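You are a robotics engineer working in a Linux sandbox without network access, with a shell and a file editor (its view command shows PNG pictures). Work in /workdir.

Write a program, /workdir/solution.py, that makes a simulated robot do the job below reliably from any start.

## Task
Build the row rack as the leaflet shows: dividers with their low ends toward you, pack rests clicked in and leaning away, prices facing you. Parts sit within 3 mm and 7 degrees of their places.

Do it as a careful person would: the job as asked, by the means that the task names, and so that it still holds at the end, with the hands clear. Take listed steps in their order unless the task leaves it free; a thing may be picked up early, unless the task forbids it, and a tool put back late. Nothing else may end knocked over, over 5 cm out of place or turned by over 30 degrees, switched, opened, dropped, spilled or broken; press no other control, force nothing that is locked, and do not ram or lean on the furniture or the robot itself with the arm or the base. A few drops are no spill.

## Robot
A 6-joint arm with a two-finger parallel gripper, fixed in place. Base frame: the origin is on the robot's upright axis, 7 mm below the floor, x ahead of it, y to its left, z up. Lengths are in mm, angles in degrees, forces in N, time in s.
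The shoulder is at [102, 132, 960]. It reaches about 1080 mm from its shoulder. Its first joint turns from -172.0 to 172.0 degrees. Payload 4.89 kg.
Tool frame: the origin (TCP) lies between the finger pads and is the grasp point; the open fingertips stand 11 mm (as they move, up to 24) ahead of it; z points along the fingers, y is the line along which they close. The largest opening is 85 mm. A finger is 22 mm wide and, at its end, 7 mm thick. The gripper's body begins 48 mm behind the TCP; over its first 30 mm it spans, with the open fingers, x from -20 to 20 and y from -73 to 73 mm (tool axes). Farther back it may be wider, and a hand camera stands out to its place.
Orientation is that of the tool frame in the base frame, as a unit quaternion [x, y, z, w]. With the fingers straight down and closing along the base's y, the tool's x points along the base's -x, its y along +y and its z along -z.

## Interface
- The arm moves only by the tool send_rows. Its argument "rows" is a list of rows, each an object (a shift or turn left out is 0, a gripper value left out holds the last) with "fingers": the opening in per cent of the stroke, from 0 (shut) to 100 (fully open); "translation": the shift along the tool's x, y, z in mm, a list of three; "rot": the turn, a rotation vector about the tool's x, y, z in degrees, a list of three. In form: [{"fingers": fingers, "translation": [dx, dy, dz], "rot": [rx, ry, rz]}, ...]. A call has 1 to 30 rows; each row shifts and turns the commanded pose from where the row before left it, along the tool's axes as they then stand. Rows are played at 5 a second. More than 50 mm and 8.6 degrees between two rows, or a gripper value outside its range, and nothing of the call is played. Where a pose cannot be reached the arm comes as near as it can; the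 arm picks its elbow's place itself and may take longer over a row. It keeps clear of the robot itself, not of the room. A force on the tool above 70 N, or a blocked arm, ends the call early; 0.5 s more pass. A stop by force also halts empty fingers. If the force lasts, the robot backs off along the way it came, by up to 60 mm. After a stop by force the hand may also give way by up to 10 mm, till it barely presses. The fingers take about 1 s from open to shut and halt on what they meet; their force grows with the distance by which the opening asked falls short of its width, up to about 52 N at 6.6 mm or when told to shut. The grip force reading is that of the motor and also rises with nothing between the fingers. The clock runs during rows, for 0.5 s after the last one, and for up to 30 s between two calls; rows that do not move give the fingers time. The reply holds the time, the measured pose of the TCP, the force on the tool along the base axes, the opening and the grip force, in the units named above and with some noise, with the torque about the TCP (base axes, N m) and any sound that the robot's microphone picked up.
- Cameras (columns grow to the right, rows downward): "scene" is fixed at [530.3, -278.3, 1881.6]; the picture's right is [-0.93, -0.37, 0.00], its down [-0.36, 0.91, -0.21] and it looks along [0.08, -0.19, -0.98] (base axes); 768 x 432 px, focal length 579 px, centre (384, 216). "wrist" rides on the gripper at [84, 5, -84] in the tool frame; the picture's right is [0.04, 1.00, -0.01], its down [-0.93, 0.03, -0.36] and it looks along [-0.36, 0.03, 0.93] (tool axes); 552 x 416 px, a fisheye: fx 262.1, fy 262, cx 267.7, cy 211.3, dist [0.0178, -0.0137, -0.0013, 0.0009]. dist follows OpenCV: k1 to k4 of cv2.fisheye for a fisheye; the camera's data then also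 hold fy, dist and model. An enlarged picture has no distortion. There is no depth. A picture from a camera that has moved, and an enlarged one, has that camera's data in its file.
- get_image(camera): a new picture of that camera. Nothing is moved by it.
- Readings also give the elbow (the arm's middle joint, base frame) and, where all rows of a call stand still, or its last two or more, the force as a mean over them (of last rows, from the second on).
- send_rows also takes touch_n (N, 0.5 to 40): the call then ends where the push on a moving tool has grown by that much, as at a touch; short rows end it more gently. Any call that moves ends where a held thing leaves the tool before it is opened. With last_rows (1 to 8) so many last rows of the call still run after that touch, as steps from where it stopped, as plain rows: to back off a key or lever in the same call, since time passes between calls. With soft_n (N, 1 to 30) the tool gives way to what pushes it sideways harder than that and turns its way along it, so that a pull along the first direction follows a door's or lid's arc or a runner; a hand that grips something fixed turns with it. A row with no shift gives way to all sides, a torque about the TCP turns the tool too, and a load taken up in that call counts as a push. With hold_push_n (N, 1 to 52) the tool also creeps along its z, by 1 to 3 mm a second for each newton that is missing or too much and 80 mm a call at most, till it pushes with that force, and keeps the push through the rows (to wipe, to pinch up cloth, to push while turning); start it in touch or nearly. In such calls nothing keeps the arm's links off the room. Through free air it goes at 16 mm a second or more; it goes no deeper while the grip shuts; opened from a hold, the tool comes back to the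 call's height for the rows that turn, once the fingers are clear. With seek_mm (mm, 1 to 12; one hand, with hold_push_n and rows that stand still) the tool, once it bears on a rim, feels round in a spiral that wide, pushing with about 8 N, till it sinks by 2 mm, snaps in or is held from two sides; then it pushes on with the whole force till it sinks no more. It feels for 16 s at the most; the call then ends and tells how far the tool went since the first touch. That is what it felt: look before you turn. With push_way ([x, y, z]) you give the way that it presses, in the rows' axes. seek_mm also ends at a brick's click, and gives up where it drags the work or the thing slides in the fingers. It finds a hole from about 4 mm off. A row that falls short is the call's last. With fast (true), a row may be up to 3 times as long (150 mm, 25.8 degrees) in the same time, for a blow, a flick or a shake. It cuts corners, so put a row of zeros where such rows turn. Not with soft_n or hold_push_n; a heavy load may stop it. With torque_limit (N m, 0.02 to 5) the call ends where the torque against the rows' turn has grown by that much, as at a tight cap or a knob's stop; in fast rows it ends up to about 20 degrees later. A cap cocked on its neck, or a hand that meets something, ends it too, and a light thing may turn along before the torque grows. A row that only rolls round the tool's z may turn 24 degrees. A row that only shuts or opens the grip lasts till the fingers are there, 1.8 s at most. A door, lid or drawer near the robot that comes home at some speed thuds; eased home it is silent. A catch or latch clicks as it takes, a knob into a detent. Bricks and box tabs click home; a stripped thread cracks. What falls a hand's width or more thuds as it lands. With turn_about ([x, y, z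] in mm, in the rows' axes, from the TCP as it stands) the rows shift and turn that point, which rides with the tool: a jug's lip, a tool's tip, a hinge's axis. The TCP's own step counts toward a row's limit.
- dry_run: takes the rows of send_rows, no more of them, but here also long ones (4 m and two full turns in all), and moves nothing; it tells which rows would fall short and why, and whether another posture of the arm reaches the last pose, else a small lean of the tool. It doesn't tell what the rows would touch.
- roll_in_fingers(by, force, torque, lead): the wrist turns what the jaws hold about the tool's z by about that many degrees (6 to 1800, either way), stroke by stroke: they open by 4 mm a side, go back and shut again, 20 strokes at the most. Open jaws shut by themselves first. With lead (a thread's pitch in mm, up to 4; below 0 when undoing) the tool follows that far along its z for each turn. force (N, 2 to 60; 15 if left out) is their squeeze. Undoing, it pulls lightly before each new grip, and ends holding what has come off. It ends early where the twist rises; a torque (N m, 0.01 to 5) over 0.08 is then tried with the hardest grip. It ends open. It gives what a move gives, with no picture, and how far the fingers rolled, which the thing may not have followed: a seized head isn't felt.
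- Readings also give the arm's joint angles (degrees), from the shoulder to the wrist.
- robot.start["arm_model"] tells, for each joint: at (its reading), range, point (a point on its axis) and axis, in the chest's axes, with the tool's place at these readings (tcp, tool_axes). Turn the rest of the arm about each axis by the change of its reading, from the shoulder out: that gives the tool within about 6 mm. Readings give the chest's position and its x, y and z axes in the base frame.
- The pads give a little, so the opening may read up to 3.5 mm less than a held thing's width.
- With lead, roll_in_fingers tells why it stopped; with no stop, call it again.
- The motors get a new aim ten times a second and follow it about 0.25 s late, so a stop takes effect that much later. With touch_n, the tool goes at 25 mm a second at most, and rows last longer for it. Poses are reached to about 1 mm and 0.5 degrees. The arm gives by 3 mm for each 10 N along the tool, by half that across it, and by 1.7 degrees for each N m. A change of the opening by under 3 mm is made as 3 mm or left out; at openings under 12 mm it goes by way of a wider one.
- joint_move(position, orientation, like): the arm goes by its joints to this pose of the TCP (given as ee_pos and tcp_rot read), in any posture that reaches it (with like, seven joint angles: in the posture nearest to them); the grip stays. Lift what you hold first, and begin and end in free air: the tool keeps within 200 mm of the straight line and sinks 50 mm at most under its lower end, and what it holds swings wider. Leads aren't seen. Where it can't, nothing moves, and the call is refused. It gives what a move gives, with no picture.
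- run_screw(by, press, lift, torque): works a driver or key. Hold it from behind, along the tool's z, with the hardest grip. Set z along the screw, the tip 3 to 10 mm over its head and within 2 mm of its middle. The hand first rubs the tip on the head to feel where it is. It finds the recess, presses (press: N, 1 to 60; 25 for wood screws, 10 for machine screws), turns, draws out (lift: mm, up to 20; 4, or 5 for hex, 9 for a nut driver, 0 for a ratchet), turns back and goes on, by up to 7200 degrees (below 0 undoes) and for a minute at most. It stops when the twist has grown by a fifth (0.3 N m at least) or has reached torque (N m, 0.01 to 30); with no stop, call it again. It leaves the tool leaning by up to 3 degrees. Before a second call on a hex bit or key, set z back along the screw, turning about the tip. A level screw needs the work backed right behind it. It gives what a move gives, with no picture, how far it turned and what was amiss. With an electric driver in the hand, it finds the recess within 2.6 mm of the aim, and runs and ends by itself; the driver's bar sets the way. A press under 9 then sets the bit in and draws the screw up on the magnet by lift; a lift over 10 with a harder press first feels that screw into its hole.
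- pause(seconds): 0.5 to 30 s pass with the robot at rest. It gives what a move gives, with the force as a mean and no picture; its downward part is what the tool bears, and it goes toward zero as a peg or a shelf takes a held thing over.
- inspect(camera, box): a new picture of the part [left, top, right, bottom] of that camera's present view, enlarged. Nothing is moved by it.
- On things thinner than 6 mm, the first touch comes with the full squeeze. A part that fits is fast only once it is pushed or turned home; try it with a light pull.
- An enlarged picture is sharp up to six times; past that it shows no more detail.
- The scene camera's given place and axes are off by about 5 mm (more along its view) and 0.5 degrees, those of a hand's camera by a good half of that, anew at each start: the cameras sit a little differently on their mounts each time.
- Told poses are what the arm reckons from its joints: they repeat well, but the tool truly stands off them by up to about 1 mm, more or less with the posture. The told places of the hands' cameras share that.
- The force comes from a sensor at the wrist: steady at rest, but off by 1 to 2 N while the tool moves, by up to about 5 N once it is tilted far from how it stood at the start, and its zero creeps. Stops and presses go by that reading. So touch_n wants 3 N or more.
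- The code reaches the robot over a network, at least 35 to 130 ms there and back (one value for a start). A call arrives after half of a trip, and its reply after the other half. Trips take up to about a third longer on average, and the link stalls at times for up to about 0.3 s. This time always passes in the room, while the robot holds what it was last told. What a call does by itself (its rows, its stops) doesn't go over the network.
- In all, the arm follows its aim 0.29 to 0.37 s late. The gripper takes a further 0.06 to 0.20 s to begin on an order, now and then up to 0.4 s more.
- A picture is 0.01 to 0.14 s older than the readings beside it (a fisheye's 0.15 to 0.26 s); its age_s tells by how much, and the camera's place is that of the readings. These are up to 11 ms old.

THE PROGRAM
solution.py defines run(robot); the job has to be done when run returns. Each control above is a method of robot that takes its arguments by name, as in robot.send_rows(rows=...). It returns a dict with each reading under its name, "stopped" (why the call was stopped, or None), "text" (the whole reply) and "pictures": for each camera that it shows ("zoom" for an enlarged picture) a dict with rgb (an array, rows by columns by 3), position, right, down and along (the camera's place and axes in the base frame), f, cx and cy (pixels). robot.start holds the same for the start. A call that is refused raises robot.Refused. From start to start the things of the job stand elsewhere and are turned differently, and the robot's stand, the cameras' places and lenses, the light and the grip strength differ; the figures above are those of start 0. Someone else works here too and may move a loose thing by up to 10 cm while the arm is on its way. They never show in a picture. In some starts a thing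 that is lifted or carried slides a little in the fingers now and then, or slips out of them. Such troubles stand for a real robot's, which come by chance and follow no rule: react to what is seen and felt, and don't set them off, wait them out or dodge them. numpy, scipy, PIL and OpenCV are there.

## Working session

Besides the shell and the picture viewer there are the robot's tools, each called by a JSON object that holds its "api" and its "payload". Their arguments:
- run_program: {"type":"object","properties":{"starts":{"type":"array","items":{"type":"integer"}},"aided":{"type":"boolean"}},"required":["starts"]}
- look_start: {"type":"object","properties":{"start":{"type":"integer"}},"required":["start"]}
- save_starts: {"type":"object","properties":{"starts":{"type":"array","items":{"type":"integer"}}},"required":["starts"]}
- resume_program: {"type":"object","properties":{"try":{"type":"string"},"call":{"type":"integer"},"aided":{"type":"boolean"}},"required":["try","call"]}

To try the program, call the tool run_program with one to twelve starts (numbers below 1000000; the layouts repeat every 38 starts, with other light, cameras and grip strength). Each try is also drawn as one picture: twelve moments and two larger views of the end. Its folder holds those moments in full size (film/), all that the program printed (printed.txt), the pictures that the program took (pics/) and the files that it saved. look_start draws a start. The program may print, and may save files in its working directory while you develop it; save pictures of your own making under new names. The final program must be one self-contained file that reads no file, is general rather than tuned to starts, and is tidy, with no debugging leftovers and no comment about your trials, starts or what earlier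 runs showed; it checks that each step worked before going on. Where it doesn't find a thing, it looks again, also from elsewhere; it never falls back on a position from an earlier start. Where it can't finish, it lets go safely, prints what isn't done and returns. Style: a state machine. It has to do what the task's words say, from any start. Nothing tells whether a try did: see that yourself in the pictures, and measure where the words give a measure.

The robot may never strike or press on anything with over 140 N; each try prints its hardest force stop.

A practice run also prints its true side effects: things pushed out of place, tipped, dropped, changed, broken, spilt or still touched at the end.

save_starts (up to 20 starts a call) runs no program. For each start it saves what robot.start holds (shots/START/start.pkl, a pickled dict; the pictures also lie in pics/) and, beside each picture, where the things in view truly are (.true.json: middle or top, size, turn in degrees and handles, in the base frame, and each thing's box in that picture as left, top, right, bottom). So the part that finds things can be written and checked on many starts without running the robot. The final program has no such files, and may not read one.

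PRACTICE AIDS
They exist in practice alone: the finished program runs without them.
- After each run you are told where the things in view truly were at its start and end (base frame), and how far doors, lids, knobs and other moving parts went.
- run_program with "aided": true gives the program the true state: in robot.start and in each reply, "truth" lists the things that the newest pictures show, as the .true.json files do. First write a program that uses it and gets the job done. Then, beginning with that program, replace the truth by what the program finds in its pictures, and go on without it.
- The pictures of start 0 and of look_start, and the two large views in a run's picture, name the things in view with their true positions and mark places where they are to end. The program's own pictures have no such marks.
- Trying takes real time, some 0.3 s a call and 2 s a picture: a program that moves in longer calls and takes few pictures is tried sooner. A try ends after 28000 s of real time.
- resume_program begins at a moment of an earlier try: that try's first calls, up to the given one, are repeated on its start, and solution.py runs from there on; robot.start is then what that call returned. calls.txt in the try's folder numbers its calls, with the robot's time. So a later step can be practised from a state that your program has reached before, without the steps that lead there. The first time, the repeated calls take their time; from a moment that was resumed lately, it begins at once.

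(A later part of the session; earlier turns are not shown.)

```bash
cd /workdir && cat src/50_world.py src/60_survey.py
```

```text
# --------------------------------------------------------------------------- what stands where

MARGINS = (0.0, 1.5, 3.0, 6.0, 9.0, 15.0)   # sideways clearances that are told apart
BODY_LEVEL = 3                              # the hand's body always keeps at least this one of them
TALLEST = 125.0                             # what has not been looked at is taken to be this high
BACK_WALL = 320.0                           # nothing goes farther back than the leaflet's top
HEADROOM, HEADROOM_FROM = 570.0, -60.0      # the arm stays this low over the back of the table


class Terrain:
    """The heights of all that stands on the table, mapped in the board's frame."""
    CELL, LOW, HIGH = 1.5, np.array([-720.0, -600.0]), np.array([840.0, 420.0])

    def __init__(self, board, table, things, clutter=()):
        self.into = inverse(board)
        heights = np.full(self.cells(self.HIGH) + 1, table, np.float32)
        clutter = apply(self.into, np.reshape(clutter, (-1, 3)))
        np.maximum.at(heights, tuple(self.cells(clutter).T), clutter[:, 2])
        heights = cv2.morphologyEx(cv2.dilate(heights, None), cv2.MORPH_CLOSE, np.ones((25, 25)))
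        heights[:, self.cells(np.array([0, BACK_WALL]))[1]:] = 2000
        for thing in things:
            for solid in thing.shape.solids:
                self.add(heights, apply(self.into @ thing.T, solid))
        self.levels = [cv2.dilate(heights, cv2.getStructuringElement(cv2.MORPH_ELLIPSE, (size, size)))
                       for size in (2 * int(margin / self.CELL) + 1 for margin in MARGINS)]
        reach = np.hypot(*np.mgrid[-5:6, -5:6]) * 8 * self.CELL
        self.for_links = ndimage.grey_dilation(self.levels[-1][::8, ::8], footprint=reach < LINK_RADIUS,
                                               structure=np.sqrt(np.maximum(LINK_RADIUS ** 2 - reach ** 2, 0)))

    def cells(self, points):
        return ((np.clip(points[..., :2], self.LOW, self.HIGH) - self.LOW) / self.CELL + 0.5).astype(int)

    def add(self, heights, corners):
        cells = self.cells(corners)
        low, high = cells.min(axis=0), cells.max(axis=0) + 1
        covered = np.zeros(high - low, np.uint8)
        cv2.fillConvexPoly(covered, cv2.convexHull((cells - low)[:, ::-1].astype(np.int32)), 1)
        inside = np.argwhere(covered) + low
        planes = ConvexHull(corners).equations
        planes = planes[planes[:, 2] > 0.15]
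        top = (-((inside * self.CELL + self.LOW) @ planes[:, :2].T + planes[:, 3]) / planes[:, 2]).min(axis=1)
        heights[tuple(inside.T)] = np.maximum(heights[tuple(inside.T)], top)

    def above(self, points, level=0):
        """How high points are over the heights within one of the margins."""
        points = apply(self.into, points)
        cells = self.cells(points)
        return points[..., 2] - self.levels[level][cells[..., 0], cells[..., 1]]

    def clears_links(self, spheres):
        spheres = apply(self.into, spheres)
        cells = self.cells(spheres) // 8
        low_enough = (spheres[..., 2] + LINK_RADIUS < HEADROOM) | (spheres[..., 1] + LINK_RADIUS < HEADROOM_FROM)
        return np.all(low_enough & (spheres[..., 2] > self.for_links[cells[..., 0], cells[..., 1]] + 5), axis=-1)

    def room(self, poses, hand):
        """The widest margin that the hand keeps at each pose; negative where it would hit something."""
        room, alive = np.full(len(poses), -1.0), np.arange(len(poses))
        for level, margin in enumerate(MARGINS):
            alive = alive[self.above(apply(poses[alive], hand.finger_points), level).min(axis=1) > 0]
            if level == 0 or level > BODY_LEVEL:
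                alive = alive[self.above(apply(poses[alive], hand.body_points), max(level, BODY_LEVEL)).min(axis=1) > 2]
            room[alive] = margin
        return room


class Part(Thing):
    """A part of the kit; its pose is None while it is held or lost."""

    def __init__(self, kind, likeness, homes):
        super().__init__(kind.shape, None)
        self.kind, self.likeness, self.homes = kind, likeness, homes
        self.home = None        # the one of its homes that it has been seen to sit in
        self.last_spot = None   # where it was when it got lost
        self.clicked = False    # whether a pack rest has been pressed home where it now is
        self.price_seen = 0.0   # how much evidence there is that a fence stands this way round
        self.tries = 0


class World:
    """All that is known of the table."""

    def __init__(self, base, scale):
        self.scale = scale
        self.base = Thing(base_shape(scale), base)
        self.board = Thing(board_shape(scale), levelled(base))
        self.leaflet = Thing(leaflet_shape(850, 1.08), self.on_board(*LEAFLET_FOOT) @ turn(X * LEAFLET_SLOPE))
        self.parts = []
        self.clutter = None   # points on things that don't belong to the kit, once they have been looked for

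    def on_board(self, x, y, z):
        return self.board.T @ shift(*self.scale * np.array([x, y, z]))

    def on_base(self, x, y, z):
        return self.base.T @ shift(*self.scale * np.array([x, y, z]))

    def ground(self, points):
        """The points on the table, the board or the base under some points."""
        bare = Terrain(self.board.T, TABLE_TOP * self.scale, [self.board, self.base])
        return points - np.outer(bare.above(points, BODY_LEVEL), Z)

    def things(self, but=None):
        return [t for t in (self.board, self.base, self.leaflet, *self.parts) if t is not but and t.T is not None]

    def terrain(self, but=None):
        if self.clutter is None:
            return Terrain(self.board.T, TALLEST, [self.leaflet])
        return Terrain(self.board.T, TABLE_TOP * self.scale, self.things(but), self.clutter)


# --------------------------------------------------------------------------- getting about

LIFTS = (0, 25, 50, 80, 120, 170)


class Mover:
    """Takes the hand, and what it holds, clear of everything to a pose or to a place to look from."""

    def __init__(self, arm, eyes):
        self.arm, self.eyes, self.kinematics = arm, eyes, arm.kinematics
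        self.world = None
        self.load = None   # the held part, with its pose in the tool frame

    def swing(self, start, end):
        """Poses, a row apart, by which the joints turn evenly from one pose to another; None if out of reach."""
        q, spare = self.kinematics.solve(np.array([start, end]))
        if spare.min() < -1:
            return None
        poses = self.kinematics.forward(np.linspace(*q, 13))
        longest = np.max([np.divide(gap(a, b), (ROW_MM, ROW_DEG)) for a, b in zip(poses, poses[1:])])
        return self.kinematics.forward(np.linspace(*q, int(12 * longest) + 2))

    def airy(self, poses, hand, terrain, height=10.0):
        """At which poses the arm, the hand and its load are well clear of everything."""
        points = [hand.finger_points, hand.body_points]
        if self.load:
            points.append(apply(self.load.T, self.load.shape.points))
        q, spare = self.kinematics.solve(poses)
        clear = terrain.above(apply(poses, np.vstack(points)), len(MARGINS) - 1).min(axis=1) > height
        return clear & (spare > -1) & terrain.clears_links(self.kinematics.spheres(q))

    def route(self, start, goal, hand, terrain):
        for first, last in sorted(itertools.product(LIFTS, LIFTS), key=sum):
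            up, over = shift(z=first) @ start, shift(z=last) @ goal
            if self.airy(np.array([up, over]), hand, terrain).all():
                path = self.swing(up, over)
                between = [blend(a, b, 0.5) for a, b in zip(path, path[1:])]
                if self.airy(np.array([*path, *between]), hand, terrain).all():
                    rise = self.arm.steps(start, up, 25) + [up] if first else []
                    sink = [over] + self.arm.steps(over, goal, 25) if last else []
                    return [*rise, *path[1:], *sink]
        return None

    def travel(self, goals, opening=None):
        """Goes to the first of the goals to which there is a way."""
        hand = self.arm.hand(*sorted((self.arm.opening, opening or self.arm.opening)))
        terrain = self.world.terrain()
        for goal in goals:
            path = self.route(self.arm.aim, goal, hand, terrain)
            if path:
                self.arm.follow(path, opening, settle=3)
                self.arm.settle_aim()
                return
        raise Trouble("there is no clear way for the arm")

    def park(self):
        """Draws the arm back to where it leaves the scene camera the freest view of the table."""
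        camera, origin = self.eyes.scene_camera, self.kinematics.origin
        if self.world:
            height, watched = self.world.board.T[2, 3] + 190, apply(self.world.board.T, disc(1, 0.25) * (450, 300, 0))
        else:
            height = self.arm.aim[2, 3]
            watched = camera[:3, 3] + camera[:3, 2] * (height - 300 - camera[2, 3]) / camera[2, 2] + disc(300, 75)
        ahead = heading(watched.mean(axis=0) - origin)
        poses = np.array([shift(*origin[:2], height) @ turn(Z * (ahead + aside)) @ frame(-X, -Z, X * radius)
                          for aside in range(-30, 61, 10) for radius in (340, 400)])
        q, spare = self.kinematics.solve(poses)
        links = self.kinematics.spheres(q)[:, :, None] - camera[:3, 3]
        freedom = np.minimum(angle_between(links, watched - camera[:3, 3]), 10).mean(axis=(1, 2))
        order = np.argsort(1e-4 * np.abs(q - self.arm.joints).max(axis=1) - freedom * (spare > 0))
        if self.world:
            self.travel(poses[order[:8]])
        else:
            self.arm.follow(list(self.swing(self.arm.aim, poses[order[0]])[1:]))

    def look_at(self, target, distance, earlier=(), like=None, facing=None, but=None):
        """Brings the wrist camera before a point: from a new side, near the tool pose like, or off an edge-on face."""
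        board, camera = self.world.board.T, self.arm.camera
        poses = []
        for yaw, lean, aside in itertools.product(range(0, 360, 15), (0, 18, 36), (-0.4, 0, 0.4)):
            T = board @ turn(Z * yaw) @ frame(X, -Z) @ turn(-Y * lean)
            poses.append(shift(*target - apply(T @ camera, distance * unit((aside, -0.25, 1)))) @ T)
        poses = np.array(poses)
        poses = poses[self.airy(poses, self.arm.hand(STROKE), self.world.terrain(), 15.0)]
        q, spare = self.kinematics.solve(poses)
        eyes = (poses @ camera)[:, :3, 3]
        wish = self.kinematics.solve((self.arm.aim if like is None else like)[None])[0]
        cost = np.abs(q - wish).max(axis=1) + 0.2 * np.abs(q - wish).sum(axis=1) + 60 * ramp(spare, 8, 0)
        for view in earlier:
            cost += 400 * ramp(angle_between(eyes - target, view.eye - target), 40, 0)
        if facing is not None:
            cost += 600 * ramp(np.abs(unit(eyes - target) @ facing), 0.33, 0)
        probes = target + grid((-15, 15), (-15, 15), (0, 10))
        for thing in self.world.things(but):
            if thing in self.world.parts and np.linalg.norm(thing.middle - target) < 150:
                cost += [150 * thing.hides(eye, probes).mean() for eye in eyes]
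        self.travel(poses[np.argsort(cost)[:6]], None if self.load else STROKE)


# --------------------------------------------------------------------------- the base, the board and the cameras

LEVEL = (6, 6, 3, 0.05, 0.05, 2)   # freedom of a thing that lies flat
WRIST_PLAY, SCENE_PLAY = (3, 3, 3, 0.4, 0.4, 0.4), (5, 5, 10, 0.5, 0.5, 0.5)
OPEN_PADS = Shape([[(across * x, side * (STROKE / 2 + y), z) for across in (-1, 1) for y in (0, 6.75)
                    for x, z in ((9.25, 10), (10.75, 1.25), (10.75, -26.5))] for side in (-1, 1)], spacing=2.0)


def onto_level(view, uv, height):
    rays = view.rays(uv)
    return view.eye + rays * ((height - view.eye[2]) / rays[..., 2:])


def spot_base(view, builder):
    """The pose of the base, a white oblong with slots, in a scene picture, as if its scale were 1; or None."""
    shape = base_shape(1.0)
    length, width = np.ptp(shape.corners, axis=0)[:2]
    grey = cv2.morphologyEx(view.rgb.min(axis=2), cv2.MORPH_CLOSE, np.ones((5, 5)))
    grey = cv2.morphologyEx(grey, cv2.MORPH_OPEN, cv2.getStructuringElement(cv2.MORPH_ELLIPSE, (15, 15)))
    guesses = []
    for level in range(70, 250, 15):
        for contour in cv2.findContours(np.uint8(grey > level), cv2.RETR_LIST, cv2.CHAIN_APPROX_SIMPLE)[0]:
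            if not 2000 < cv2.contourArea(contour) < 40000:
                continue
            flat = np.float32((onto_level(view, contour[:, 0], view.eye[2] - 1000) - view.eye)[:, :2])
            centre, sides, angle = cv2.minAreaRect(flat)
            oblong = abs(min(sides) / max(sides) * length / width - 1) < 0.15
            if oblong and cv2.contourArea(flat) > 0.85 * sides[0] * sides[1]:
                T = shift(*view.eye + np.array([*centre, -1000]) * length / max(sides))
                T = T @ turn(Z * (angle if sides[0] > sides[1] else angle + 90))
                guesses.append(T if T[:3, 1] @ (T[:3, 3] - builder) > 0 else T @ turn(Z * 180))
    fits = [refine([view], shape, T, (30, 30, 30, 0.1, 0.1, 3), (6, 4, 3, 2), white=True) for T in guesses]
    scores = [support([view], shape, T, white=True) for T in fits]
    return fits[np.argmax(scores)] if fits and max(scores) > 0.45 else None


def sight_base(view, shape, near, radius):
    """The base's edge points (at scale 1) and their pixels, from a fit to this view alone; None without a match."""
    guesses = [shift(*farther * (near[:3, 3] - view.eye)) @ near @ turn(Z * yaw)
               for farther in np.linspace(-1, 1, 21) * radius / 350 for yaw in (-1.5, 0, 1.5)]
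    fits = [refine([view], shape, T, (9, 9, 9, 2, 2, 2), (6, 4, 3, 2, 1.5, 1, 0.7), white=True)
            for _, T in search([view], shape, brightness, guesses, disc(radius, 2.5), 2.5, keep=3, count=180)]
    scores = [support([view], shape, T, white=True) for T in fits]
    if max(scores) < 0.55:
        return None
    chosen, _, uv, _ = outline_in(view, shape, fits[np.argmax(scores)], ())
    return view, shape.points[chosen] / shape.scale, uv


def sight_pads(view):
    """The edge points of the open fingers' pads and their pixels in a wrist picture; None without a match."""
    tool, view.in_front, view.spheres = view.in_front[0].T, [], np.zeros((0, 3))
    seen = refine([view], OPEN_PADS, tool, (3, 3, 3, 0.01, 0.01, 0.01), (4, 3, 2, 1.5, 1, 0.7, 0.5))
    if support([view], OPEN_PADS, seen, slack=0.3) < 0.6:
        return None
    chosen, _, uv, _ = outline_in(view, OPEN_PADS, seen, ())
    return view, apply(tool, OPEN_PADS.points[chosen]), uv


def calibrate(eyes, sightings, pads, base):
    """Fits the base's pose and scale together with the way both cameras sit."""
    wrist, scene = eyes.mounts["wrist"], eyes.mounts["scene"]
    base, sigma = levelled(base), np.array((50, 50, 50, 2, 2, 5, 0.04, *WRIST_PLAY, *SCENE_PLAY))

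    def misses(x):
        rows = [x / sigma]
        placed = [(view, apply(base @ twist(x), points * (1 + x[6])), uv) for view, points, uv in filter(None, sightings)]
        for view, points, uv in (*placed, *filter(None, pads)):
            camera = view.told @ twist(x[7:13] if view.mount is wrist else x[13:])
            rows.append(0.4 * (view.project(points, camera) - uv).ravel() / view.magnification(points.mean(axis=0)))
        return np.concatenate(rows)

    best = least_squares(misses, np.zeros(len(sigma)), x_scale=sigma).x
    wrist[:], scene[:] = best[7:13], best[13:]
    return base @ twist(best), 1 + best[6]


def place_board(world, views):
    """Finds the board round about the base, which need not lie square or flat on it."""
    board = world.board
    guesses = [board.T @ shift(z=z) @ turn(Z * yaw) for z in (0, -4, -8, -12, -16) for yaw in range(-6, 7)]
    fits = [refine(views, board.shape, T, LEVEL, (4, 3, 2, 1.5, 1), [world.base])
            for _, T in search(views, board.shape, anything, guesses, disc(24, 3), 3, [world.base], 2, 180)]
    board.T = max(fits, key=lambda T: support(views, board.shape, T, [world.base]))


def from_above(world, point, distance, yaw, lean=0):
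    """A tool pose with the wrist camera about that far from a point, on the builder's side of the fingers."""
    return pose(world.board.T[:3, :3], point) @ turn(Z * yaw) @ frame(-Y, -Z) @ turn(-Y * lean) @ shift(z=85 - distance)


def survey(mover, eyes, first_yaw):
    """Finds the base and the board, and calibrates the cameras on the base."""
    base = spot_base(eyes.whole_scene(), mover.kinematics.origin)
    if base is None:
        raise Trouble("the base is not to be seen")
    world = mover.world = World(base, 1.0)
    sightings = [sight_base(eyes.zoom("scene", world.base.corners), world.base.shape, base, 10)]
    pads = []
    for yaw, lean, distance in ((0, 18, 320), (80, 0, 280), (-10, 36, 260), (-90, 18, 280)):
        doubt = 20 if any(sightings[1:]) else 55
        mover.look_at(world.base.middle, distance, like=from_above(world, world.base.middle, distance, first_yaw + yaw, lean))
        view = eyes.zoom("wrist", world.base.corners, doubt)
        sightings.append(sight_base(view, world.base.shape, world.base.T, doubt))
        pads.append(sight_pads(eyes.zoom("wrist", apply(mover.arm.tool, OPEN_PADS.corners), 6)))
        world = mover.world = World(*calibrate(eyes, sightings, pads, world.base.T))
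    views = [s[0] for s in sightings if s]
    if not sightings[0] or len(views) < 4 or support(views, world.base.shape, world.base.T, white=True) < 0.55:
        raise Trouble("the pictures of the base do not agree")
    white = apply(world.base.T, grid(range(-140, 141, 7), range(-35, 51, 7), [0]))
    for tint in eyes.tints.values():
        rgb = np.vstack([view.colours(white[view.shows(white)]) for view in views if view.tint is tint])
        rgb = rgb[rgb.max(axis=1) <= max(245, np.percentile(rgb.max(axis=1), 30))]
        tint *= np.median(rgb / rgb.mean(axis=1, keepdims=True).clip(1), axis=0)
    place_board(world, views)
    return world, views
```

```bash
cd /workdir && cat src/65_find.py src/66_clutter.py src/67_track.py src/70_plan.py
```

```text
# --------------------------------------------------------------------------- finding the leaflet and the parts

SEEN = 0.5        # least share of its edges that shows where a part is
BASELINE = 35.0   # between pictures that are compared for heights


def scene_tiles(mover, eyes):
    """Sharp pictures of the whole table from the scene camera, with the arm out of the way."""
    mover.park()
    return [eyes.zoom("scene", apply(mover.world.board.T, block(x, y, 540, 320, [TABLE_TOP])))
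            for x in (-200, 340) for y in (-250, 70)]


def triple_of(mover, eyes, spot):
    """Three wide wrist pictures round a spot, from the present pose and from a little aside in two ways."""
    here, triple = mover.arm.aim, [eyes.zoom("wrist", spot + disc(300, 100))]
    for aside in BASELINE * mover.world.board.T[:3, :2].T:
        mover.travel([shift(*aside) @ here, shift(*-aside) @ here])
        triple.append(eyes.zoom("wrist", spot + disc(300, 100)))
    return triple


def overviews(mover, eyes, yaw):
    """Triples of pictures that together show the whole table."""
    world, triples = mover.world, []
    for x, y in ((-150, -240), (-240, 0), (20, 20), (260, 40), (470, 0), (440, -220), (170, -240)):
        spot = world.on_board(x, y, MAT_TOP)[:3, 3]
        mover.look_at(spot, 330, like=from_above(world, spot, 330, yaw))
        triples.append(triple_of(mover, eyes, spot))
    return triples


def place_leaflet(world, views):
    """Finds the leaflet: the stretch of paper that leans somewhere behind the board."""
    stand, along = world.on_board(*LEAFLET_FOOT) @ turn(X * LEAFLET_SLOPE), np.arange(-500, 500, 2)
    strip = apply(stand, grid(along, range(25, 45, 4), [0]))
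    paper = np.cumsum(resemblance(views, paperiness, strip).reshape(len(along), -1).mean(axis=1) - 0.45)
    right = np.argmax(paper - np.minimum.accumulate(paper))
    left, right = along[np.argmin(paper[:right + 1])], along[right]
    size, T = (right - left) / LEAFLET_SIZE[0], stand @ shift((left + right) / 2)
    if not 0.75 < size < 1.3:
        raise Trouble("the leaflet is not to be seen")
    cameras = [view.camera for view in views]
    x = fit(views, leaflet_shape(LEAFLET_SIZE[0], size), lambda v: (T @ twist(v) @ np.diag([*[1 + v[6]] * 3, 1]), cameras),
            (10, 10, 10, 0.3, 0.3, 0.3, 0.03), (20, 16, 12, 9, 6, 4, 3), white=True)
    world.leaflet = Thing(leaflet_shape(LEAFLET_SIZE[0], size * (1 + x[6])), T @ twist(x))


def read_leaflet(world, views):
    """The colours of the fences that the leaflet draws, from left to right."""
    sheet, colours = world.leaflet, []
    to_paper = -34 * sheet.T[:3, 1]
    for spots in DRAWN_FENCES:
        patches = [apply(sheet.T, sheet.shape.scale * (grid(range(-11, 12), range(-8, 9), [0]) + at)) for at in spots]
        tones = [chroma(view.colours(patch)).mean() - chroma(view.colours(patch + to_paper)).mean()
                 for view in views for patch in patches if view.shows(np.vstack([patch, patch + to_paper])).all()]
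        colours.append(complex(np.median(np.real(tones or 0)), np.median(np.imag(tones or 0))))
    if min(map(abs, colours)) < 0.03 or min(abs(np.angle(a / b)) for a, b in itertools.combinations(colours, 2)) < 0.5:
        raise Trouble("the colours on the leaflet can't be told apart")
    return colours


def best_match(views, world, part, guesses):
    """How well the pictures bear out the best of some guesses at a part's pose, and that pose made exact."""
    shape, others, best = part.shape, world.things(part), (0.0, None)
    inner = 0.8 * shape.points[::4] + 0.2 * shape.points.mean(axis=0)
    for T in guesses:
        near = clearest(views, apply(T, shape.middle), 7)
        T = refine(near, shape, T, (5, 5, 5, 8, 8, 8), (5, 4, 3, 2, 1.5, 1), others)
        overlaps = any(other.shape.distance(apply(inverse(other.T) @ T, inner)).clip(0).mean() < 4
                       for other in others if other in world.parts)
        score = support(near, shape, T, others) * ramp(resemblance(near, part.likeness, apply(T, inner), others).mean(), 0, 0.35)
        if score > best[0] and not overlaps:
            best = score, T
    return best


def standing_guesses(views, world, part, spots, yaws):
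    """The likeliest upright poses of a plate round about some spots of the board."""
    poses = [world.on_board(0, 0, MAT_TOP + 1.5) @ turn(Z * yaw) for yaw in yaws]
    offsets = world.scale * spots @ world.board.T[:3, :3].T
    return [T for _, T in search(views, part.shape, part.likeness, poses, offsets, 2, world.things(part), 4)]


def likely_spots(views, world, part, points, count):
    """The middles of those clusters of raised points that are coloured most like a part."""
    points = points[np.unique(np.round(points / 4), axis=0, return_index=True)[1]]
    weights, spots = 0.05 + resemblance(views, part.likeness, points, world.things(part)), []
    near = KDTree(points).query_ball_point(points, part.shape.radius)
    while len(spots) < count and weights.any():
        cluster = max(near, key=lambda members: weights[members].sum())
        spots.append(np.average(points[cluster], axis=0, weights=weights[cluster]))
        weights[cluster] = 0
    return spots


def lying_guesses(views, world, part, spots, rises):
    """The likeliest poses of a part that lies about some spots, on the ground there or raised off it."""
    offsets = (world.ground(spots) + np.outer(rises, Z)[:, None]).reshape(-1, 3)
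    lying = [turn(Z * yaw) @ T for yaw in range(0, 360, 8) for T in part.kind.lying]
    return [T for _, T in search(views, part.shape, part.likeness, lying, offsets, 3, world.things(part), 8)]


def turn_by_price(views, world, part):
    """Settles which way round a fence stands: its price label is white, its other face is coloured."""
    label = apply(part.T, world.scale * grid(range(-30, 31, 4), [0], range(20, 33, 3)))
    for view in views:
        shown, facing = view.shows(label, world.things(part)), unit(part.middle - view.eye) @ part.T[:3, 1]
        plain = ramp(np.abs(chroma(view.colours(label[shown] - np.sign(facing) * PLATE / 2 * part.T[:3, 1]))), 0.17, 0.3)
        part.price_seen += np.sign(facing) * ramp(abs(facing), 0.15, 0.35) * np.sum(1 - 2 * plain) / len(label)
    if part.price_seen < 0:
        part.T, part.price_seen = part.T @ turn(Z * 180), -part.price_seen


def take_stock(views, world):
    """Looks for each part where such parts are laid out; those that aren't seen there keep no pose."""
    def adopt(part, guesses):
        score, T = best_match(views, world, part, guesses)
        part.T = T if score > SEEN else None

    rests, dividers, fences = (list(same) for _, same in itertools.groupby(world.parts, lambda part: part.kind))
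    for part, at in zip(dividers, DIVIDER_HOLDERS):
        adopt(part, [world.on_board(*at, HOLDER_FLOOR) @ turn(Z * yaw) @ turn(X * lean)
                     for yaw in (-90, 90) for lean in (-4, 0, 4)])
    for part in fences:
        adopt(part, standing_guesses(views, world, part, grid(range(-170, 171, 2), range(-190, -100, 2), [0]),
                                     range(-24, 25, 3)))
    spots = likely_spots(views, world, rests[0], unexplained(world, world.clutter), 6)
    found = [best_match(views, world, rests[0], lying_guesses(clearest(views, spot, 5), world, rests[0],
                                                              spot + disc(30, 3), (-4, 0, 4, 9, 14))) for spot in spots]
    for part in rests:
        adopt(part, [T for score, T in found if score > SEEN])
    world.clutter = unexplained(world, world.clutter)


def relief(world, first, *others):
    """Points over the table, at the heights at which a picture's detail agrees with pictures from a little apart."""
    def blur(image, sigma):
        return cv2.GaussianBlur(image, (0, 0), sigma)

    heights = world.on_board(0, 0, TABLE_TOP)[2, 3] + np.arange(-12, 180, 3)
    detail, *beside = (blur(view.tone, 1.0) - blur(view.tone, 3.0) for view in (first, *others))
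    square, size = np.float32(first.centre + block(0, 0, 100, 100, [0])[:, :2]), tuple(first.size.tolist())
    costs = np.zeros((len(heights), *size[::-1]), np.float32)
    for cost, height in zip(costs, heights):
        for view, image in zip(others, beside):
            warp = cv2.getPerspectiveTransform(np.float32(view.project(onto_level(first, square, height))), square)
            cost += blur(cv2.transform(np.square(cv2.warpPerspective(image, warp, size) - detail), np.ones((1, 3))), 2)
    best, least = costs.argmin(axis=0), costs.min(axis=0)
    costs[np.abs(np.arange(len(heights))[:, None, None] - best) < 6] = np.inf
    sure = (least < 0.4 * blur(dot(detail, detail), 2)) & (costs.min(axis=0) > 2.2 * least + 0.008)
    slope = cv2.morphologyEx(blur(first.tone, 1.0), cv2.MORPH_GRADIENT, np.ones((3, 3))).sum(axis=2)
    sure &= slope > 0.7 * cv2.dilate(slope, np.ones((17, 17)))   # only the edge itself that made the match
    points = onto_level(first, np.argwhere(sure)[:, ::-1], heights[best[sure], None])
    return points[first.shows(points) & (KDTree(points).query_ball_point(points, 7, return_length=True) > 9)]


def unexplained(world, points):
    """The points that stand proud of all known things."""
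    return points[Terrain(world.board.T, TABLE_TOP * world.scale, world.things()).above(points, BODY_LEVEL) > 7]


# --------------------------------------------------------------------------- keeping track of things

def views_of(mover, eyes, points, distance, margin, count, **wishes):
    """Wrist pictures of some points from several sides."""
    views = []
    for _ in range(count):
        mover.look_at((points.min(axis=0) + points.max(axis=0)) / 2, distance, views, **wishes)
        views.append(eyes.zoom("wrist", points, margin))
    return views


def track_host(views, mover, host, radius):
    """Updates the pose of the base or the board, and of what is fitted; tells whether it was seen within a radius."""
    world, white = mover.world, host is mover.world.base
    others = world.things(host) + ([Thing(mover.load.shape, mover.arm.tool @ mover.load.T)] if mover.load else [])
    turned = [host.T @ turn(Z * yaw) for yaw in 1.5 * np.arange(-(radius // 6), radius // 6 + 1)]
    guesses = search(views, host.shape, anything, turned, disc(radius, 2.5), 2.5, others, 2, 180)
    fits = [refine(views, host.shape, T, (3, 3, 0.05, 0.02, 0.02, 1), (3, 2, 1.5, 1, 0.7), others, white)
            for T in (host.T, *(T for _, T in guesses))]
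    scores = [support(views, host.shape, T, others, white) for T in fits]
    if max(scores) < 0.45:
        return False
    host.T = fits[np.argmax(scores)]
    for part in world.parts:
        part.T = part.home.T if part.home else part.T
    return True


def find_hosts(mover, eyes):
    """Finds the board and the base anew after one of them has been moved."""
    world = mover.world
    views = views_of(mover, eyes, world.base.corners, 360, 120, 3)
    if not (track_host(views, mover, world.board, 120) and track_host(views, mover, world.base, 120)):
        raise Trouble("the base is no longer to be seen")


def nearby_guesses(views, world, part, T):
    """The likeliest poses of a part near one, or near its look-alike that is turned over."""
    middle, guesses = apply(T, part.shape.middle), [T]
    offsets = np.vstack([disc(16, 2) + Z * rise for rise in (-6, -3, 0, 3, 6)])
    for start in (T, T @ part.kind.turned_over):
        poses = [shift(*middle) @ turn(rotvec) @ shift(*-middle) @ start
                 for rotvec in grid((-8, 0, 8), (-8, 0, 8), range(-12, 13, 4))]
        guesses += [T for _, T in search(views, part.shape, part.likeness, poses, offsets, 2, world.things(part), 3)]
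    return guesses


def look_closely(mover, eyes, part, guess):
    """Measures a part's pose from near by; gives the pictures, or None if the part isn't about where guessed."""
    world, facing = mover.world, None if part.kind.name == "pack rest" else guess[:3, 1]
    views = views_of(mover, eyes, apply(guess, part.shape.corners), 200, 35, 3, facing=facing, but=part)
    score, T = best_match(views, world, part, nearby_guesses(views, world, part, guess))
    if score < SEEN:
        return None
    part.T = T
    world.clutter = unexplained(world, world.clutter)
    if part.kind.name == "fence":
        turn_by_price(views, world, part)
        if part.price_seen < 0.7:
            raise Trouble("it can't be seen which face of the fence has the price")
    return views


def tumbled_guesses(views, world, part, spot):
    """The likeliest poses of a part that stands or leans near a spot, in any way."""
    poses = [pose(rotation) @ shift(*-part.shape.middle) for rotation in Rotation.random(3000, 1).as_matrix()]
    poses += [turn(Z * yaw) @ shift(*-part.shape.middle) for yaw in range(0, 360, 8)]
    spots = np.vstack([spot + disc(30, 5) + Z * rise for rise in range(-24, 9, 8)])
    return [T for _, T in search(clearest(views, spot, 3), part.shape, part.likeness, poses, spots, 5,
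                                 world.things(part), 12, 36)]


def look_for(mover, eyes, part, triples, area):
    """Looks for a lost part in wide pictures of an area, and checks the likeliest finds from near by."""
    world, views = mover.world, [triple[0] for triple in triples]
    raised = unexplained(world, np.vstack([relief(world, *triple) for triple in triples]))
    guesses = [[T] for T in lying_guesses(views, world, part, area, [0])]
    guesses += [tumbled_guesses(views, world, part, spot) for spot in likely_spots(views, world, part, raised, 3)]
    found = sorted((best_match(views, world, part, some) for some in guesses), key=lambda match: -match[0])
    return any(score > 0.7 * SEEN and look_closely(mover, eyes, part, T) for score, T in found[:3])


# --------------------------------------------------------------------------- planning how a part gets home
# A part that can't be set in with the grip that lifts it is put down on the way and taken anew: one hop each time.

HOVER = 40.0      # how far off a grip or a place the hand stops to look
HOP_COST = 70.0
LEANS = (0, -7, 7, -14, 14)   # a loose part squares itself up to fingers that lean this much


class Place:
    """A pose for a part on the base or the board, sunk some depth into a hole."""

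    def __init__(self, host, at, orientation, depth):
        scale = host.shape.scale
        self.host, self.local, self.depth = host, shift(*scale * np.array(at)) @ orientation, scale * depth

    @property
    def T(self):
        return self.host.T @ self.local

    @property
    def up(self):
        return self.host.T[:3, 2]


def kit_parts(world, arm, colours):
    """The parts, with the places where each may sit, in the order of the leaflet's steps."""
    def homes(holes, yaw):
        return [Place(world.base, (*at, -SLOT_DEPTH), turn(Z * yaw), SLOT_DEPTH) for at in holes]

    rest, divider, fence = (kind(world.scale, arm) for kind in (rest_kind, divider_kind, fence_kind))
    sockets, slots = homes(SOCKETS, 0), homes(DIVIDER_SLOTS, 90)
    return [*(Part(rest, blackness, sockets) for _ in sockets), *(Part(divider, greyness, slots) for _ in slots),
            *(Part(fence, hue_likeness(colour), [home]) for colour, home in zip(colours, homes(FENCE_SLOTS, 0)))]


def stopovers(world, kind):
    """Groups of places to put a part down on its way; from each group it can go on to an earlier one."""
    board, flips = world.board, [np.eye(4), turn(Z * 180)]
    if kind.name == "pack rest":
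        groups = [[Place(board, (*at, HOLDER_TOP - SLOT_DEPTH), flip, SLOT_DEPTH) for at in REST_HOLDERS for flip in flips]]
    else:
        slots = [(at, flip @ turn(Z * 90)) for at in DIVIDER_HOLDERS for flip in flips]
        slots += [(at, flip) for at in FENCE_HOLDERS for flip in flips if kind.name == "fence"]
        half = kind.shape.corners[:, 0].max()
        ends = [shift(-7, 0, half) @ turn(-Y * 90)] if kind.name == "divider" else [
            shift(-side * kind.shape.middle[2], 0, half) @ turn(Y * side * 90) for side in (-1, 1)]
        groups = [[Place(board, (*at, HOLDER_FLOOR), along @ stance, 12.3) for at, along in slots for stance in stances]
                  for stances in ([np.eye(4)], ends)]
    spots = sorted(grid(range(-150, 251, 100), (-240, -300), [TABLE_TOP]).tolist(), key=lambda at: abs(at[0] - 100))
    return groups + [[Place(board, at, turn(Z * yaw) @ lying, 0) for yaw in range(0, 360, 30) for lying in kind.lying]
                     for at in spots]


def way_out(tools):
    """The direction nearest to straight up in which open fingers leave a part."""
    closing = tools[..., :3, 1]
    return unit(Z - closing * closing[..., 2:])


def leaned(angle):
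    """Leans the hand toward one of its fingers, about their tips."""
    return shift(z=17 - 0.3 * abs(angle)) @ turn(X * angle) @ shift(z=-17)


def grip_costs(arm, terrain, kind, T, wanted, lean=0):
    """How awkward each of the wanted grips is on a part at pose T; infinite where the hand can't get there."""
    costs = np.full(len(kind.grips), np.inf)
    tools = T @ kind.grips @ leaned(lean)
    wanted = wanted & (tools[:, 2, 2] < 0.05) & (np.abs(tools[:, 2, 1]) < 0.8)
    for width in np.unique(kind.widths[wanted]):
        chosen = np.flatnonzero(wanted & (kind.widths == width))
        hand, cost = arm.hand(width, width + CLEARANCE), np.zeros(len(costs))
        for distance in (0, HOVER / 2, HOVER + 20):
            poses = tools[chosen]
            poses[:, :3, 3] += distance * way_out(poses)
            q, spare = arm.kinematics.solve(poses)
            good = (spare > 0) & terrain.clears_links(arm.kinematics.spheres(q))
            chosen, poses, spare = chosen[good], poses[good], spare[good]
            room = terrain.room(poses, hand)
            own = arm.hand(width + CLEARANCE).shape.distance(apply(inverse(poses) @ T, kind.probes))
            cost[chosen] = np.maximum(cost[chosen], 50 * ramp(room, 9, 0) ** 2 + 30 * ramp(spare, 6, 0))
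            chosen = chosen[(room >= 0) & (own.min(axis=1, initial=9) > 1)]
        costs[chosen] = cost[chosen] + 0.15 * angle_between(tools[chosen, :3, 2], -Z)
    for off in (inverse(bad) @ tools for bad in arm.bad_poses):
        costs += 40 * ramp(np.linalg.norm(off[:, :3, 3], axis=1) + 0.5 * angle_between(off[:, :3, 2], Z), 30, 0)
    return costs


def vacant(terrain, shape, place):
    """Whether nothing but its host is where a part would be at a place."""
    points = apply(place.T, shape.points)
    proud = apply(place.local, shape.points)[:, 2]
    proud = proud - proud.min() - place.depth
    return terrain.above(points[proud > -0.5], 2 if place.depth else len(MARGINS) - 1).min() > -2.5


def plan_hop(arm, world, part, takes):
    """The grip and the place of the first hop on the cheapest way home, given what each grip costs to take now."""
    kind, terrain = part.kind, world.terrain(but=part)
    homes = [home for home in part.homes if all(other.home is not home for other in world.parts)]
    homes.sort(key=lambda home: gap(home.T, arm.tool if part.T is None else part.T)[0])
    onward, targets = np.full(len(takes), np.inf), np.full(len(takes), None)
    for stage, group in enumerate([homes, *stopovers(world, kind)]):
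        if np.min(takes + onward) < (min(stage, 3) + 0.3) * 1.3 * HOP_COST:
            break
        known = onward.copy()
        for rank, place in enumerate(group):
            if stage == 0 or vacant(terrain, kind.shape, place):
                wanted = np.isfinite(takes) | np.isfinite(known) | (place.depth > 0)
                here = grip_costs(arm, terrain, kind, place.T, wanted)
                here = here + kind.costs + (HOP_COST + np.min(here + known) if stage else 5 * rank)
                targets[here < onward], onward = place, np.minimum(here, onward)
    best = np.argmin(takes + onward)
    return (best, targets[best]) if np.isfinite(takes[best] + onward[best]) else None


def plan_take(arm, world, part):
    """The tool pose and the grip with which to take a part, and the place to take it to."""
    kind, terrain = part.kind, world.terrain(but=part)
    takes = np.array([grip_costs(arm, terrain, kind, part.T, True, lean) + 8 * abs(lean) for lean in LEANS])
    hop = plan_hop(arm, world, part, takes.min(axis=0)) if np.isfinite(takes).any() else None
    if hop is None:
        raise Trouble(f"there is no way to take the {kind.name} home")
    grip, place = hop
    return part.T @ kind.grips[grip] @ leaned(LEANS[np.argmin(takes[:, grip])]), grip, place
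```

```bash
cd /workdir && cat src/80_handle.py src/90_job.py; cat dev/mk.sh dev/hook.py
```

```text
# --------------------------------------------------------------------------- taking a part and putting it down

SEATED = 3.2   # a part is in its hole once it is no higher than this over the floor


def still_there(view, world, part):
    """Whether a picture shows a part where it was measured."""
    others = world.things(part)
    T = refine([view], part.shape, part.T, (1, 1, 1, 1, 1, 1), (2, 1.5, 1), others)
    return support([view], part.shape, T, others) > 0.4 and gap(T, part.T)[0] < 4


def squared_up(held, grip):
    """A part's pose in the tool frame once the closing fingers have centred it and laid it against the pads."""
    off = held @ grip
    return shift(off[0, 3], 0, off[2, 3]) @ turn(Y * rotvec_of(off)[1]) @ inverse(grip)


def take(mover, part, tool, grip):
    """From the hover over a part: goes down to it by feel, grips it and lifts it."""
    arm, out, width = mover.arm, way_out(tool), part.kind.widths[grip]
    reach = tip_ahead(width) - tip_ahead(arm.opening)   # the tips move ahead as they close
    flat = part.kind.name != "pack rest" and width > 2 * PLATE
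    free = arm.force
    if arm.line(shift(*-out * (reach + 3) * flat) @ tool, 4, touch_n=6):
        arm.ease(free)
        arm.nudge(out * (reach + 0.3))
        if (arm.tool[:3, 3] - tool[:3, 3]) @ out > 4:
            raise Trouble("the fingers met something on the way to the part")
    arm.grip(0)
    if abs(arm.opening - width) > max(1.5, 0.1 * width):
        raise Trouble("the fingers did not close on the part")
    mover.load = Thing(part.shape, squared_up(inverse(arm.tool) @ part.T, part.kind.grips[grip]))
    part.T = None
    if arm.nudge(18 * Z, touch_n=15):
        part.T, mover.load = arm.tool @ mover.load.T, None
        raise Trouble("the part is stuck")


def measure_load(views, mover, part):
    """How well pictures from the present pose show the held part, and its pose in the hand as they show it."""
    tool, load = mover.arm.tool, mover.load
    closing = np.abs(load.T[1, :3])
    poses = [tool @ turn(Y * angle) @ load.T for angle in range(-15, 16, 3)]
    offsets = disc(24, 1.5) @ tool[:3, [0, 2, 1]].T
    guesses = [tool @ load.T, *(T for _, T in search(views, load.shape, part.likeness, poses, offsets, 1.5, keep=4))]
    fits = [refine(views, load.shape, T, (*(3 - 2.5 * closing), *(0.5 + 2.5 * closing)), (3, 2, 1.5, 1, 0.7))
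            for T in guesses]
    scores = [support(views, load.shape, T, slack=0.5) for T in fits]
    return max(scores), inverse(tool) @ fits[np.argmax(scores)]


def show_load(mover, eyes, part):
    """Holds the part's side up to the scene camera and measures how it sits in the fingers."""
    arm, world, eye = mover.arm, mover.world, eyes.scene_camera[:3, 3]
    poses = np.array([world.on_board(x, -230, z) @ turn(Z * yaw) @ frame(X, -Z) @ turn(X * lean) @ shift(z=-30)
                      for x in (-100, 50, 200) for z in (60, 100, 150) for yaw in range(0, 360, 15) for lean in (-50, 50)])
    poses = poses[mover.airy(poses, arm.hand(arm.opening), world.terrain())]
    q, spare = arm.kinematics.solve(poses)
    sight = unit(eye - poses[:, :3, 3])
    links = np.linalg.norm(np.cross(arm.kinematics.spheres(q) - eye, sight[:, None]), axis=2).min(axis=1)
    cost = np.abs(q - arm.joints).max(axis=1) + 60 * ramp(spare, 8, 0) + 0.5 * poses[:, 2, 3]
    cost += 600 * ramp(np.abs(dot(sight, poses[:, :3, 1])), 0.8, 0.5) + 600 * ramp(links, 140, 60)
    mover.travel(poses[np.argsort(cost)[:6]])
    corners = apply(arm.tool @ mover.load.T, part.shape.corners)
    score, held = measure_load([eyes.zoom(camera, corners, 25) for camera in ("scene", "wrist")], mover, part)
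    if score < 0.4:
        raise Trouble("it can't be seen how the part sits in the fingers")
    mover.load.T = held


def bring_over(mover, eyes, part, place):
    """Carries the part over a place and checks from there where the hole is and how the part sits in the fingers."""
    arm, load = mover.arm, mover.load
    mover.travel([shift(*place.up * (place.depth + 25)) @ place.T @ inverse(load.T)])
    if place.depth:
        view = eyes.zoom("wrist", apply(place.T, part.shape.corners), 50)
        if not track_host([view], mover, place.host, 12):
            find_hosts(mover, eyes)
            raise Trouble("the place has been moved")
    if part.kind.name == "pack rest":
        score, held = measure_load([eyes.zoom("wrist", apply(arm.tool @ load.T, part.shape.corners), 15)], mover, part)
        slid, turned = gap(held, load.T)
        if score > 0.5 and (slid > 3 or turned > 3):
            show_load(mover, eyes, part)
            mover.travel([shift(*place.up * (place.depth + 25)) @ place.T @ inverse(load.T)])


def lower(mover, place):
    """Lowers the part onto its place, feeling for the hole if it meets the rim; tells whether it got there."""
    arm, seated = mover.arm, place.T @ inverse(mover.load.T)

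    def height():
        return (arm.tool[:3, 3] - seated[:3, 3]) @ place.up

    arm.line(shift(*place.up * (place.depth + 22)) @ seated)
    if not arm.line(shift(*place.up * (place.depth + 5)) @ seated, 4, settle=0, touch_n=6):
        arm.line(shift(*-6 * place.up) @ seated, 2.5, touch_n=6 if place.depth else 4)
    if not place.depth:
        return height() < 15
    if SEATED < height() < place.depth + 2.5:
        arm.push(-place.up, 9, seek_mm=3)
    return -SEATED < height() < SEATED


def click_in(arm, place, free):
    """Presses a pack rest till it snaps in; tells whether it did, by the sound or else by a light pull."""
    for newtons in (20, 30, 40, 50):
        if "snap" not in arm.heard:
            arm.push(-place.up, newtons)
    arm.ease(free)
    if "snap" in arm.heard or arm.nudge(5 * place.up, 0.7, touch_n=5):
        return True
    arm.nudge(-7 * place.up, 2, touch_n=6)
    return False


def let_go(mover, part):
    """Opens the fingers and draws them clear of the part."""
    arm = mover.arm
    if mover.load:
        part.T, mover.load = arm.tool @ mover.load.T, None
    arm.grip(arm.opening + CLEARANCE)
    arm.nudge(HOVER * way_out(arm.tool), 10)
    arm.settle_aim()


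def set_aside(mover, part):
    """Puts the held part down on a free spot of the table, as it is."""
    arm, world, terrain = mover.arm, mover.world, mover.world.terrain()
    spots = [world.on_board(x, -260, TABLE_TOP)[:3, 3] for x in (100, 0, 200, -100, 300)]
    spots.sort(key=lambda spot: terrain.above(spot + disc(70, 5)).min() < -3)
    mover.travel([pose(arm.aim[:3, :3], spot + 110 * Z) for spot in spots])
    arm.nudge(-110 * Z, 4, touch_n=4)
    let_go(mover, part)


# --------------------------------------------------------------------------- the job, as a state machine

MOST_ROUNDS = 3          # of looking for the kit, and of checking the finished rack
MOST_TRIES = 20          # takes and mishaps after which a part is given up
TOLERANCE = (2.2, 4.5)   # how far off its home, in mm and degrees, a part may be seen


class State(enum.Enum):
    SURVEY = enum.auto()     # find the base and the board, calibrate the cameras
    STOCK = enum.auto()      # read the leaflet, find the parts, map what else stands about
    CHOOSE = enum.auto()     # name the next part
    LOCATE = enum.auto()     # measure where it is, and whether that is a home of its
    SEARCH = enum.auto()     # look for it if it isn't where it was
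    TAKE = enum.auto()       # plan a hop and lift the part
    PUT = enum.auto()        # set it into its home, or down on its way there
    RETHINK = enum.auto()    # after a failed put: measure the grip anew and choose a place anew
    INSPECT = enum.auto()    # check the whole rack
    FINISH = enum.auto()     # tell what isn't done, empty the hand and draw it back
    DONE = enum.auto()


def sits_in(part, T, home):
    return np.all(np.less(gap(T @ shift(*part.shape.middle), home.T @ shift(*part.shape.middle)), TOLERANCE))


class Builder:
    """Each state is the method of its name, which gives the next state or raises Trouble."""

    def __init__(self, robot):
        self.arm = Arm(robot)
        self.eyes = Eyes(robot, self.arm)
        self.mover = Mover(self.arm, self.eyes)
        self.world = self.part = self.grip = self.place = None
        self.views, self.failed_looks, self.inspections = [], 0, 0

    def run(self):
        state = State.SURVEY
        while state is not State.DONE:
            try:
                state = getattr(self, state.name.lower())()
            except Trouble as trouble:
                print(f"{state.name}: {trouble}")
                state = self.after(state, trouble)

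    def after(self, state, trouble):
        """The state to go on with after a trouble."""
        if state in (State.SURVEY, State.STOCK):
            self.failed_looks += 1
            return State.SURVEY if self.failed_looks < MOST_ROUNDS else State.FINISH
        if state in (State.INSPECT, State.FINISH):
            return State(state.value + 1)
        self.part.tries += 1
        if isinstance(trouble, Dropped):
            self.part.T, self.part.last_spot, self.mover.load = None, self.arm.tool[:3, 3], None
        if self.mover.load:
            return State.RETHINK if self.part.tries < MOST_TRIES else State.FINISH
        return State.CHOOSE

    def survey(self):
        self.mover.park()
        self.world, self.views = survey(self.mover, self.eyes, 25 * self.failed_looks)
        return State.STOCK

    def stock(self):
        world, triples = self.world, overviews(self.mover, self.eyes, 25 * self.failed_looks)
        views = [*self.views[1:], *(triple[0] for triple in triples), *scene_tiles(self.mover, self.eyes)]
        place_leaflet(world, views)
        world.parts = kit_parts(world, self.arm, read_leaflet(world, views))
        world.clutter = unexplained(world, np.vstack([relief(world, *triple) for triple in triples]))
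        take_stock(views, world)
        return State.CHOOSE

    def choose(self):
        self.part = next((part for part in self.world.parts if not part.home and part.tries < MOST_TRIES), None)
        if self.part:
            return State.LOCATE
        return State.INSPECT if self.inspections < MOST_ROUNDS else State.FINISH

    def locate(self):
        part, world = self.part, self.world
        views = part.T is not None and look_closely(self.mover, self.eyes, part, part.T)
        if not views:
            return State.SEARCH
        home = min(part.homes, key=lambda place: gap(place.T, part.T)[0])
        if gap(home.T, part.T)[0] < 15 and track_host(views, self.mover, world.base, 12):
            if sits_in(part, part.T, home) and (part.clicked or part.kind.name != "pack rest"):
                part.home = home
                return State.CHOOSE
        return State.TAKE

    def search(self):
        part, world, mover, eyes = self.part, self.world, self.mover, self.eyes
        if part.T is not None:
            part.last_spot = part.middle
        part.T, part.price_seen = None, 0.0
        if part.last_spot is not None:
            spot, triples = world.ground(part.last_spot[None])[0], []
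            for _ in range(3):
                mover.look_at(spot, 300, [triple[0] for triple in triples])
                triples.append(triple_of(mover, eyes, spot))
            if look_for(mover, eyes, part, triples, spot + disc(170, 3)):
                return State.TAKE
        table = apply(world.board.T, grid(*(np.arange(low, high, 3) for low, high in zip(*TABLE)), [0]))
        if look_for(mover, eyes, part, overviews(mover, eyes, 5 * part.tries), table):
            return State.TAKE
        part.tries += MOST_TRIES // 2
        raise Trouble(f"a {part.kind.name} is nowhere to be seen")

    def take(self):
        part = self.part
        tool, self.grip, self.place = plan_take(self.arm, self.world, part)
        self.mover.travel([shift(*HOVER * way_out(tool)) @ tool], part.kind.widths[self.grip] + CLEARANCE)
        if not still_there(self.eyes.zoom("wrist", part.corners), self.world, part):
            raise Trouble(f"the {part.kind.name} is no longer where it was")
        try:
            take(self.mover, part, tool, self.grip)
        except Trouble:
            if not self.mover.load:
                self.arm.bad_poses.append(tool)
                let_go(self.mover, part)
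            raise
        part.tries, part.clicked = part.tries + 1, False
        return State.PUT

    def put(self):
        arm, mover, part, place = self.arm, self.mover, self.part, self.place
        bring_over(mover, self.eyes, part, place)
        free, arm.heard = arm.force, ""
        if not lower(mover, place):
            arm.nudge(HOVER * place.up, 10)
            arm.settle_aim()
            raise Trouble(f"the {part.kind.name} did not go in")
        part.clicked = part.kind.name == "pack rest" and place in part.homes and click_in(arm, place, free)
        arm.ease(free)
        let_go(mover, part)
        return State.CHOOSE

    def rethink(self):
        part = self.part
        self.arm.bad_poses.append(self.place.T @ part.kind.grips[self.grip])
        show_load(self.mover, self.eyes, part)
        hop = plan_hop(self.arm, self.world, part, np.where(np.arange(len(part.kind.grips)) == self.grip, 0, np.inf))
        if hop is None:
            set_aside(self.mover, part)
            return State.CHOOSE
        self.place = hop[1]
        return State.PUT

    def inspect(self):
        world, self.inspections = self.world, self.inspections + 1
        views = views_of(self.mover, self.eyes, world.base.corners, 330, 50, 3)
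        if not track_host(views, self.mover, world.base, 12):
            find_hosts(self.mover, self.eyes)
        fitted = [part for part in world.parts if part.home]
        for part in fitted:
            score, T = best_match(views, world, part, [part.T])
            if score < SEEN or not sits_in(part, T, part.home):
                part.home = None
        return State.FINISH if all(part.home for part in fitted) else State.CHOOSE

    def finish(self):
        parts = self.world.parts if self.world else []
        missing = [part.kind.name for part in parts if not part.home] if parts else ["any part"]
        print("Not fitted: " + ", ".join(missing) if missing else "The rack is built.")
        if self.mover.load:
            set_aside(self.mover, self.part)
        self.mover.park()
        return State.DONE


def run(robot):
    Builder(robot).run()
cd /workdir; cat src/*.py dev/hook.py "$@" > solution.py; python -c "import ast;ast.parse(open('solution.py').read())"


import pickle,time,builtins,traceback
np.set_printoptions(suppress=True,precision=2,linewidth=170)
LOG=[];TAG=[''];B=[None];NOW=[0];TRACE=open('trace.txt','w');SNAP=[];T0=time.time()
def note(*a): builtins.print('%6.1f'%NOW[0],*a,file=TRACE,flush=True)
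def print(*a): note('!!',*a);builtins.print(*a)
def six(D): return np.r_[D[:3,3],rotvec_of(D)].round(1)
def brd(T): return six(inverse(B[0].mover.world.board.T)@T)
_vi=View.__init__
def _logged(self,picture,mount,tint,arm):
    _vi(self,picture,mount,tint,arm);self.index=len(LOG)
    p=dict(picture);p['rgb']=cv2.imencode('.png',np.asarray(picture['rgb']))[1];m=B[0].mover;w=m.world
    LOG.append(dict(tag=TAG[0],picture=p,tool=arm.tool,opening=arm.opening,joints=arm.joints,load=m.load and m.load.T,
        world=w and (w.base.T,w.board.T,[q.T for q in w.parts]),part=w.parts.index(B[0].part) if w and B[0].part in w.parts else None))
View.__init__=_logged
def wrap(name,after):
    f=globals()[name]
    def g(*a,**k):
        pre=after(*a,**k);next(pre)
        r=f(*a,**k)
        try: pre.send(r)
        except StopIteration: pass
        return r
    globals()[name]=g
def _w(name): return lambda f: wrap(name,f)
@_w('best_match')
def _(views,world,part,guesses):
    s,T=yield
    if TAG[0]!='stock' or 1: note('  match %.2f'%s,[v.index for v in views][:4],None if T is None else brd(T),'vs guess',None if T is None else six(inverse(guesses[0])@T))
@_w('turn_by_price')
def _(v,w,p):
    r=yield
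    note('  price %.1f'%p.price_seen)
@_w('read_leaflet')
def _(*a):
    r=yield
    B[0].colours=r;note('  hues',np.angle(r,deg=True))
LAST=[0]
@_w('support')
def _(*a,**k):
    r=yield
    LAST.append(r)
@_w('track_host')
def _(views,mover,host,radius):
    T=host.T;r=yield
    note('  host',r,[v.index for v in views],np.array(LAST[-3:]),six(inverse(T)@host.T))
@_w('still_there')
def _(view,*a):
    r=yield
    note('  still',r,view.index,'%.2f'%LAST[-1])
@_w('measure_load')
def _(views,mover,part):
    s,T=yield
    note('  load %.2f'%s,[v.index for v in views],'in tool',np.r_[T[:3,3]-mover.load.T[:3,3],rotvec_of(T@inverse(mover.load.T))].round(1))
@_w('plan_take')
def _(arm,world,part):
    t=time.time();tool,g,pl=yield
    note('  plan grip',g,'w %.0f cost %.0f tilt %.0f ->'%(part.kind.widths[g],part.kind.costs[g],angle_between(tool[:3,2],-Z)),'home' if pl in part.homes else 'stop',pl.local[:3,3].round(),'tilt %.0f'%angle_between((pl.T@part.kind.grips[g])[:3,2],-Z),'%.1fs'%(time.time()-t))
@_w('lower')
def _(mover,place):
    REF[0]=place.T@inverse(mover.load.T);r=yield
    note('  lower',r,six(inverse(place.T)@mover.arm.tool@mover.load.T))
@_w('take')
def _(mover,part,tool,grip):
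    REF[0]=tool;r=yield
    note('  took',six(mover.load.T@part.kind.grips[grip]))
@_w('click_in')
def _(*a):
    r=yield
    note('  click',r)
REF=[None];CALLS=[0]
class Spy:
    def __init__(s,r): s.r=r;s.start=r.start;s.Refused=r.Refused
    def __getattr__(s,n):
        def f(**k):
            if n=='send_rows': k=tamper(k)
            r=getattr(s.r,n)(**k);NOW[0]=r.get('t',NOW[0]);CALLS[0]+=1
            if n=='send_rows' and (REF[0] is not None or r.get('stopped') or r.get('heard')):
                d=(np.array(r['ee_pos'])-REF[0][:3,3])@B[0].world.board.T[:3,:3] if REF[0] is not None else ''
                note('     #%d'%CALLS[0],len(k['rows']),{a:b for a,b in k.items() if a not in('rows','push_way')} or '',np.round(d,1) if len(d) else '','F',np.round(r.get('mean force',r['force']),1),'o',r['opening'],(r.get('stopped') or '')[:42],r.get('heard') or '')
            return r
        return f
def tamper(k): return k
_travel=Mover.travel
def _t(self,*a,**k): REF[0]=None;return _travel(self,*a,**k)
Mover.travel=_t
for _s in State:
    _n=_s.name.lower()
    if hasattr(Builder,_n):
        def _m(self,f=getattr(Builder,_n),n=_n):
            TAG[0]=n;note(n.upper(),self.world.parts.index(self.part) if self.part else '','real %.0f'%(time.time()-T0));r=f(self)
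            if n=='locate' and self.place and self.part.T is not None and gap(self.place.T,self.part.T)[0]<30: note('  off place',six(inverse(self.place.T)@self.part.T))
            return r
        setattr(Builder,_n,_m)
def run(robot):
    b=B[0]=Builder(Spy(robot))
    try: b.run()
    except Exception: note(traceback.format_exc());raise
    finally:
        w=b.mover.world;out=dict(log=LOG,start=robot.start,mounts=b.eyes.mounts,tints=b.eyes.tints,colours=getattr(b,'colours',None))
        if w: out.update(base=w.base.T,board=w.board.T,scale=w.scale,clutter=w.clutter,leaflet=(w.leaflet.T,w.leaflet.shape.scale))
        pickle.dump(out,open('log.pkl','wb'))
```

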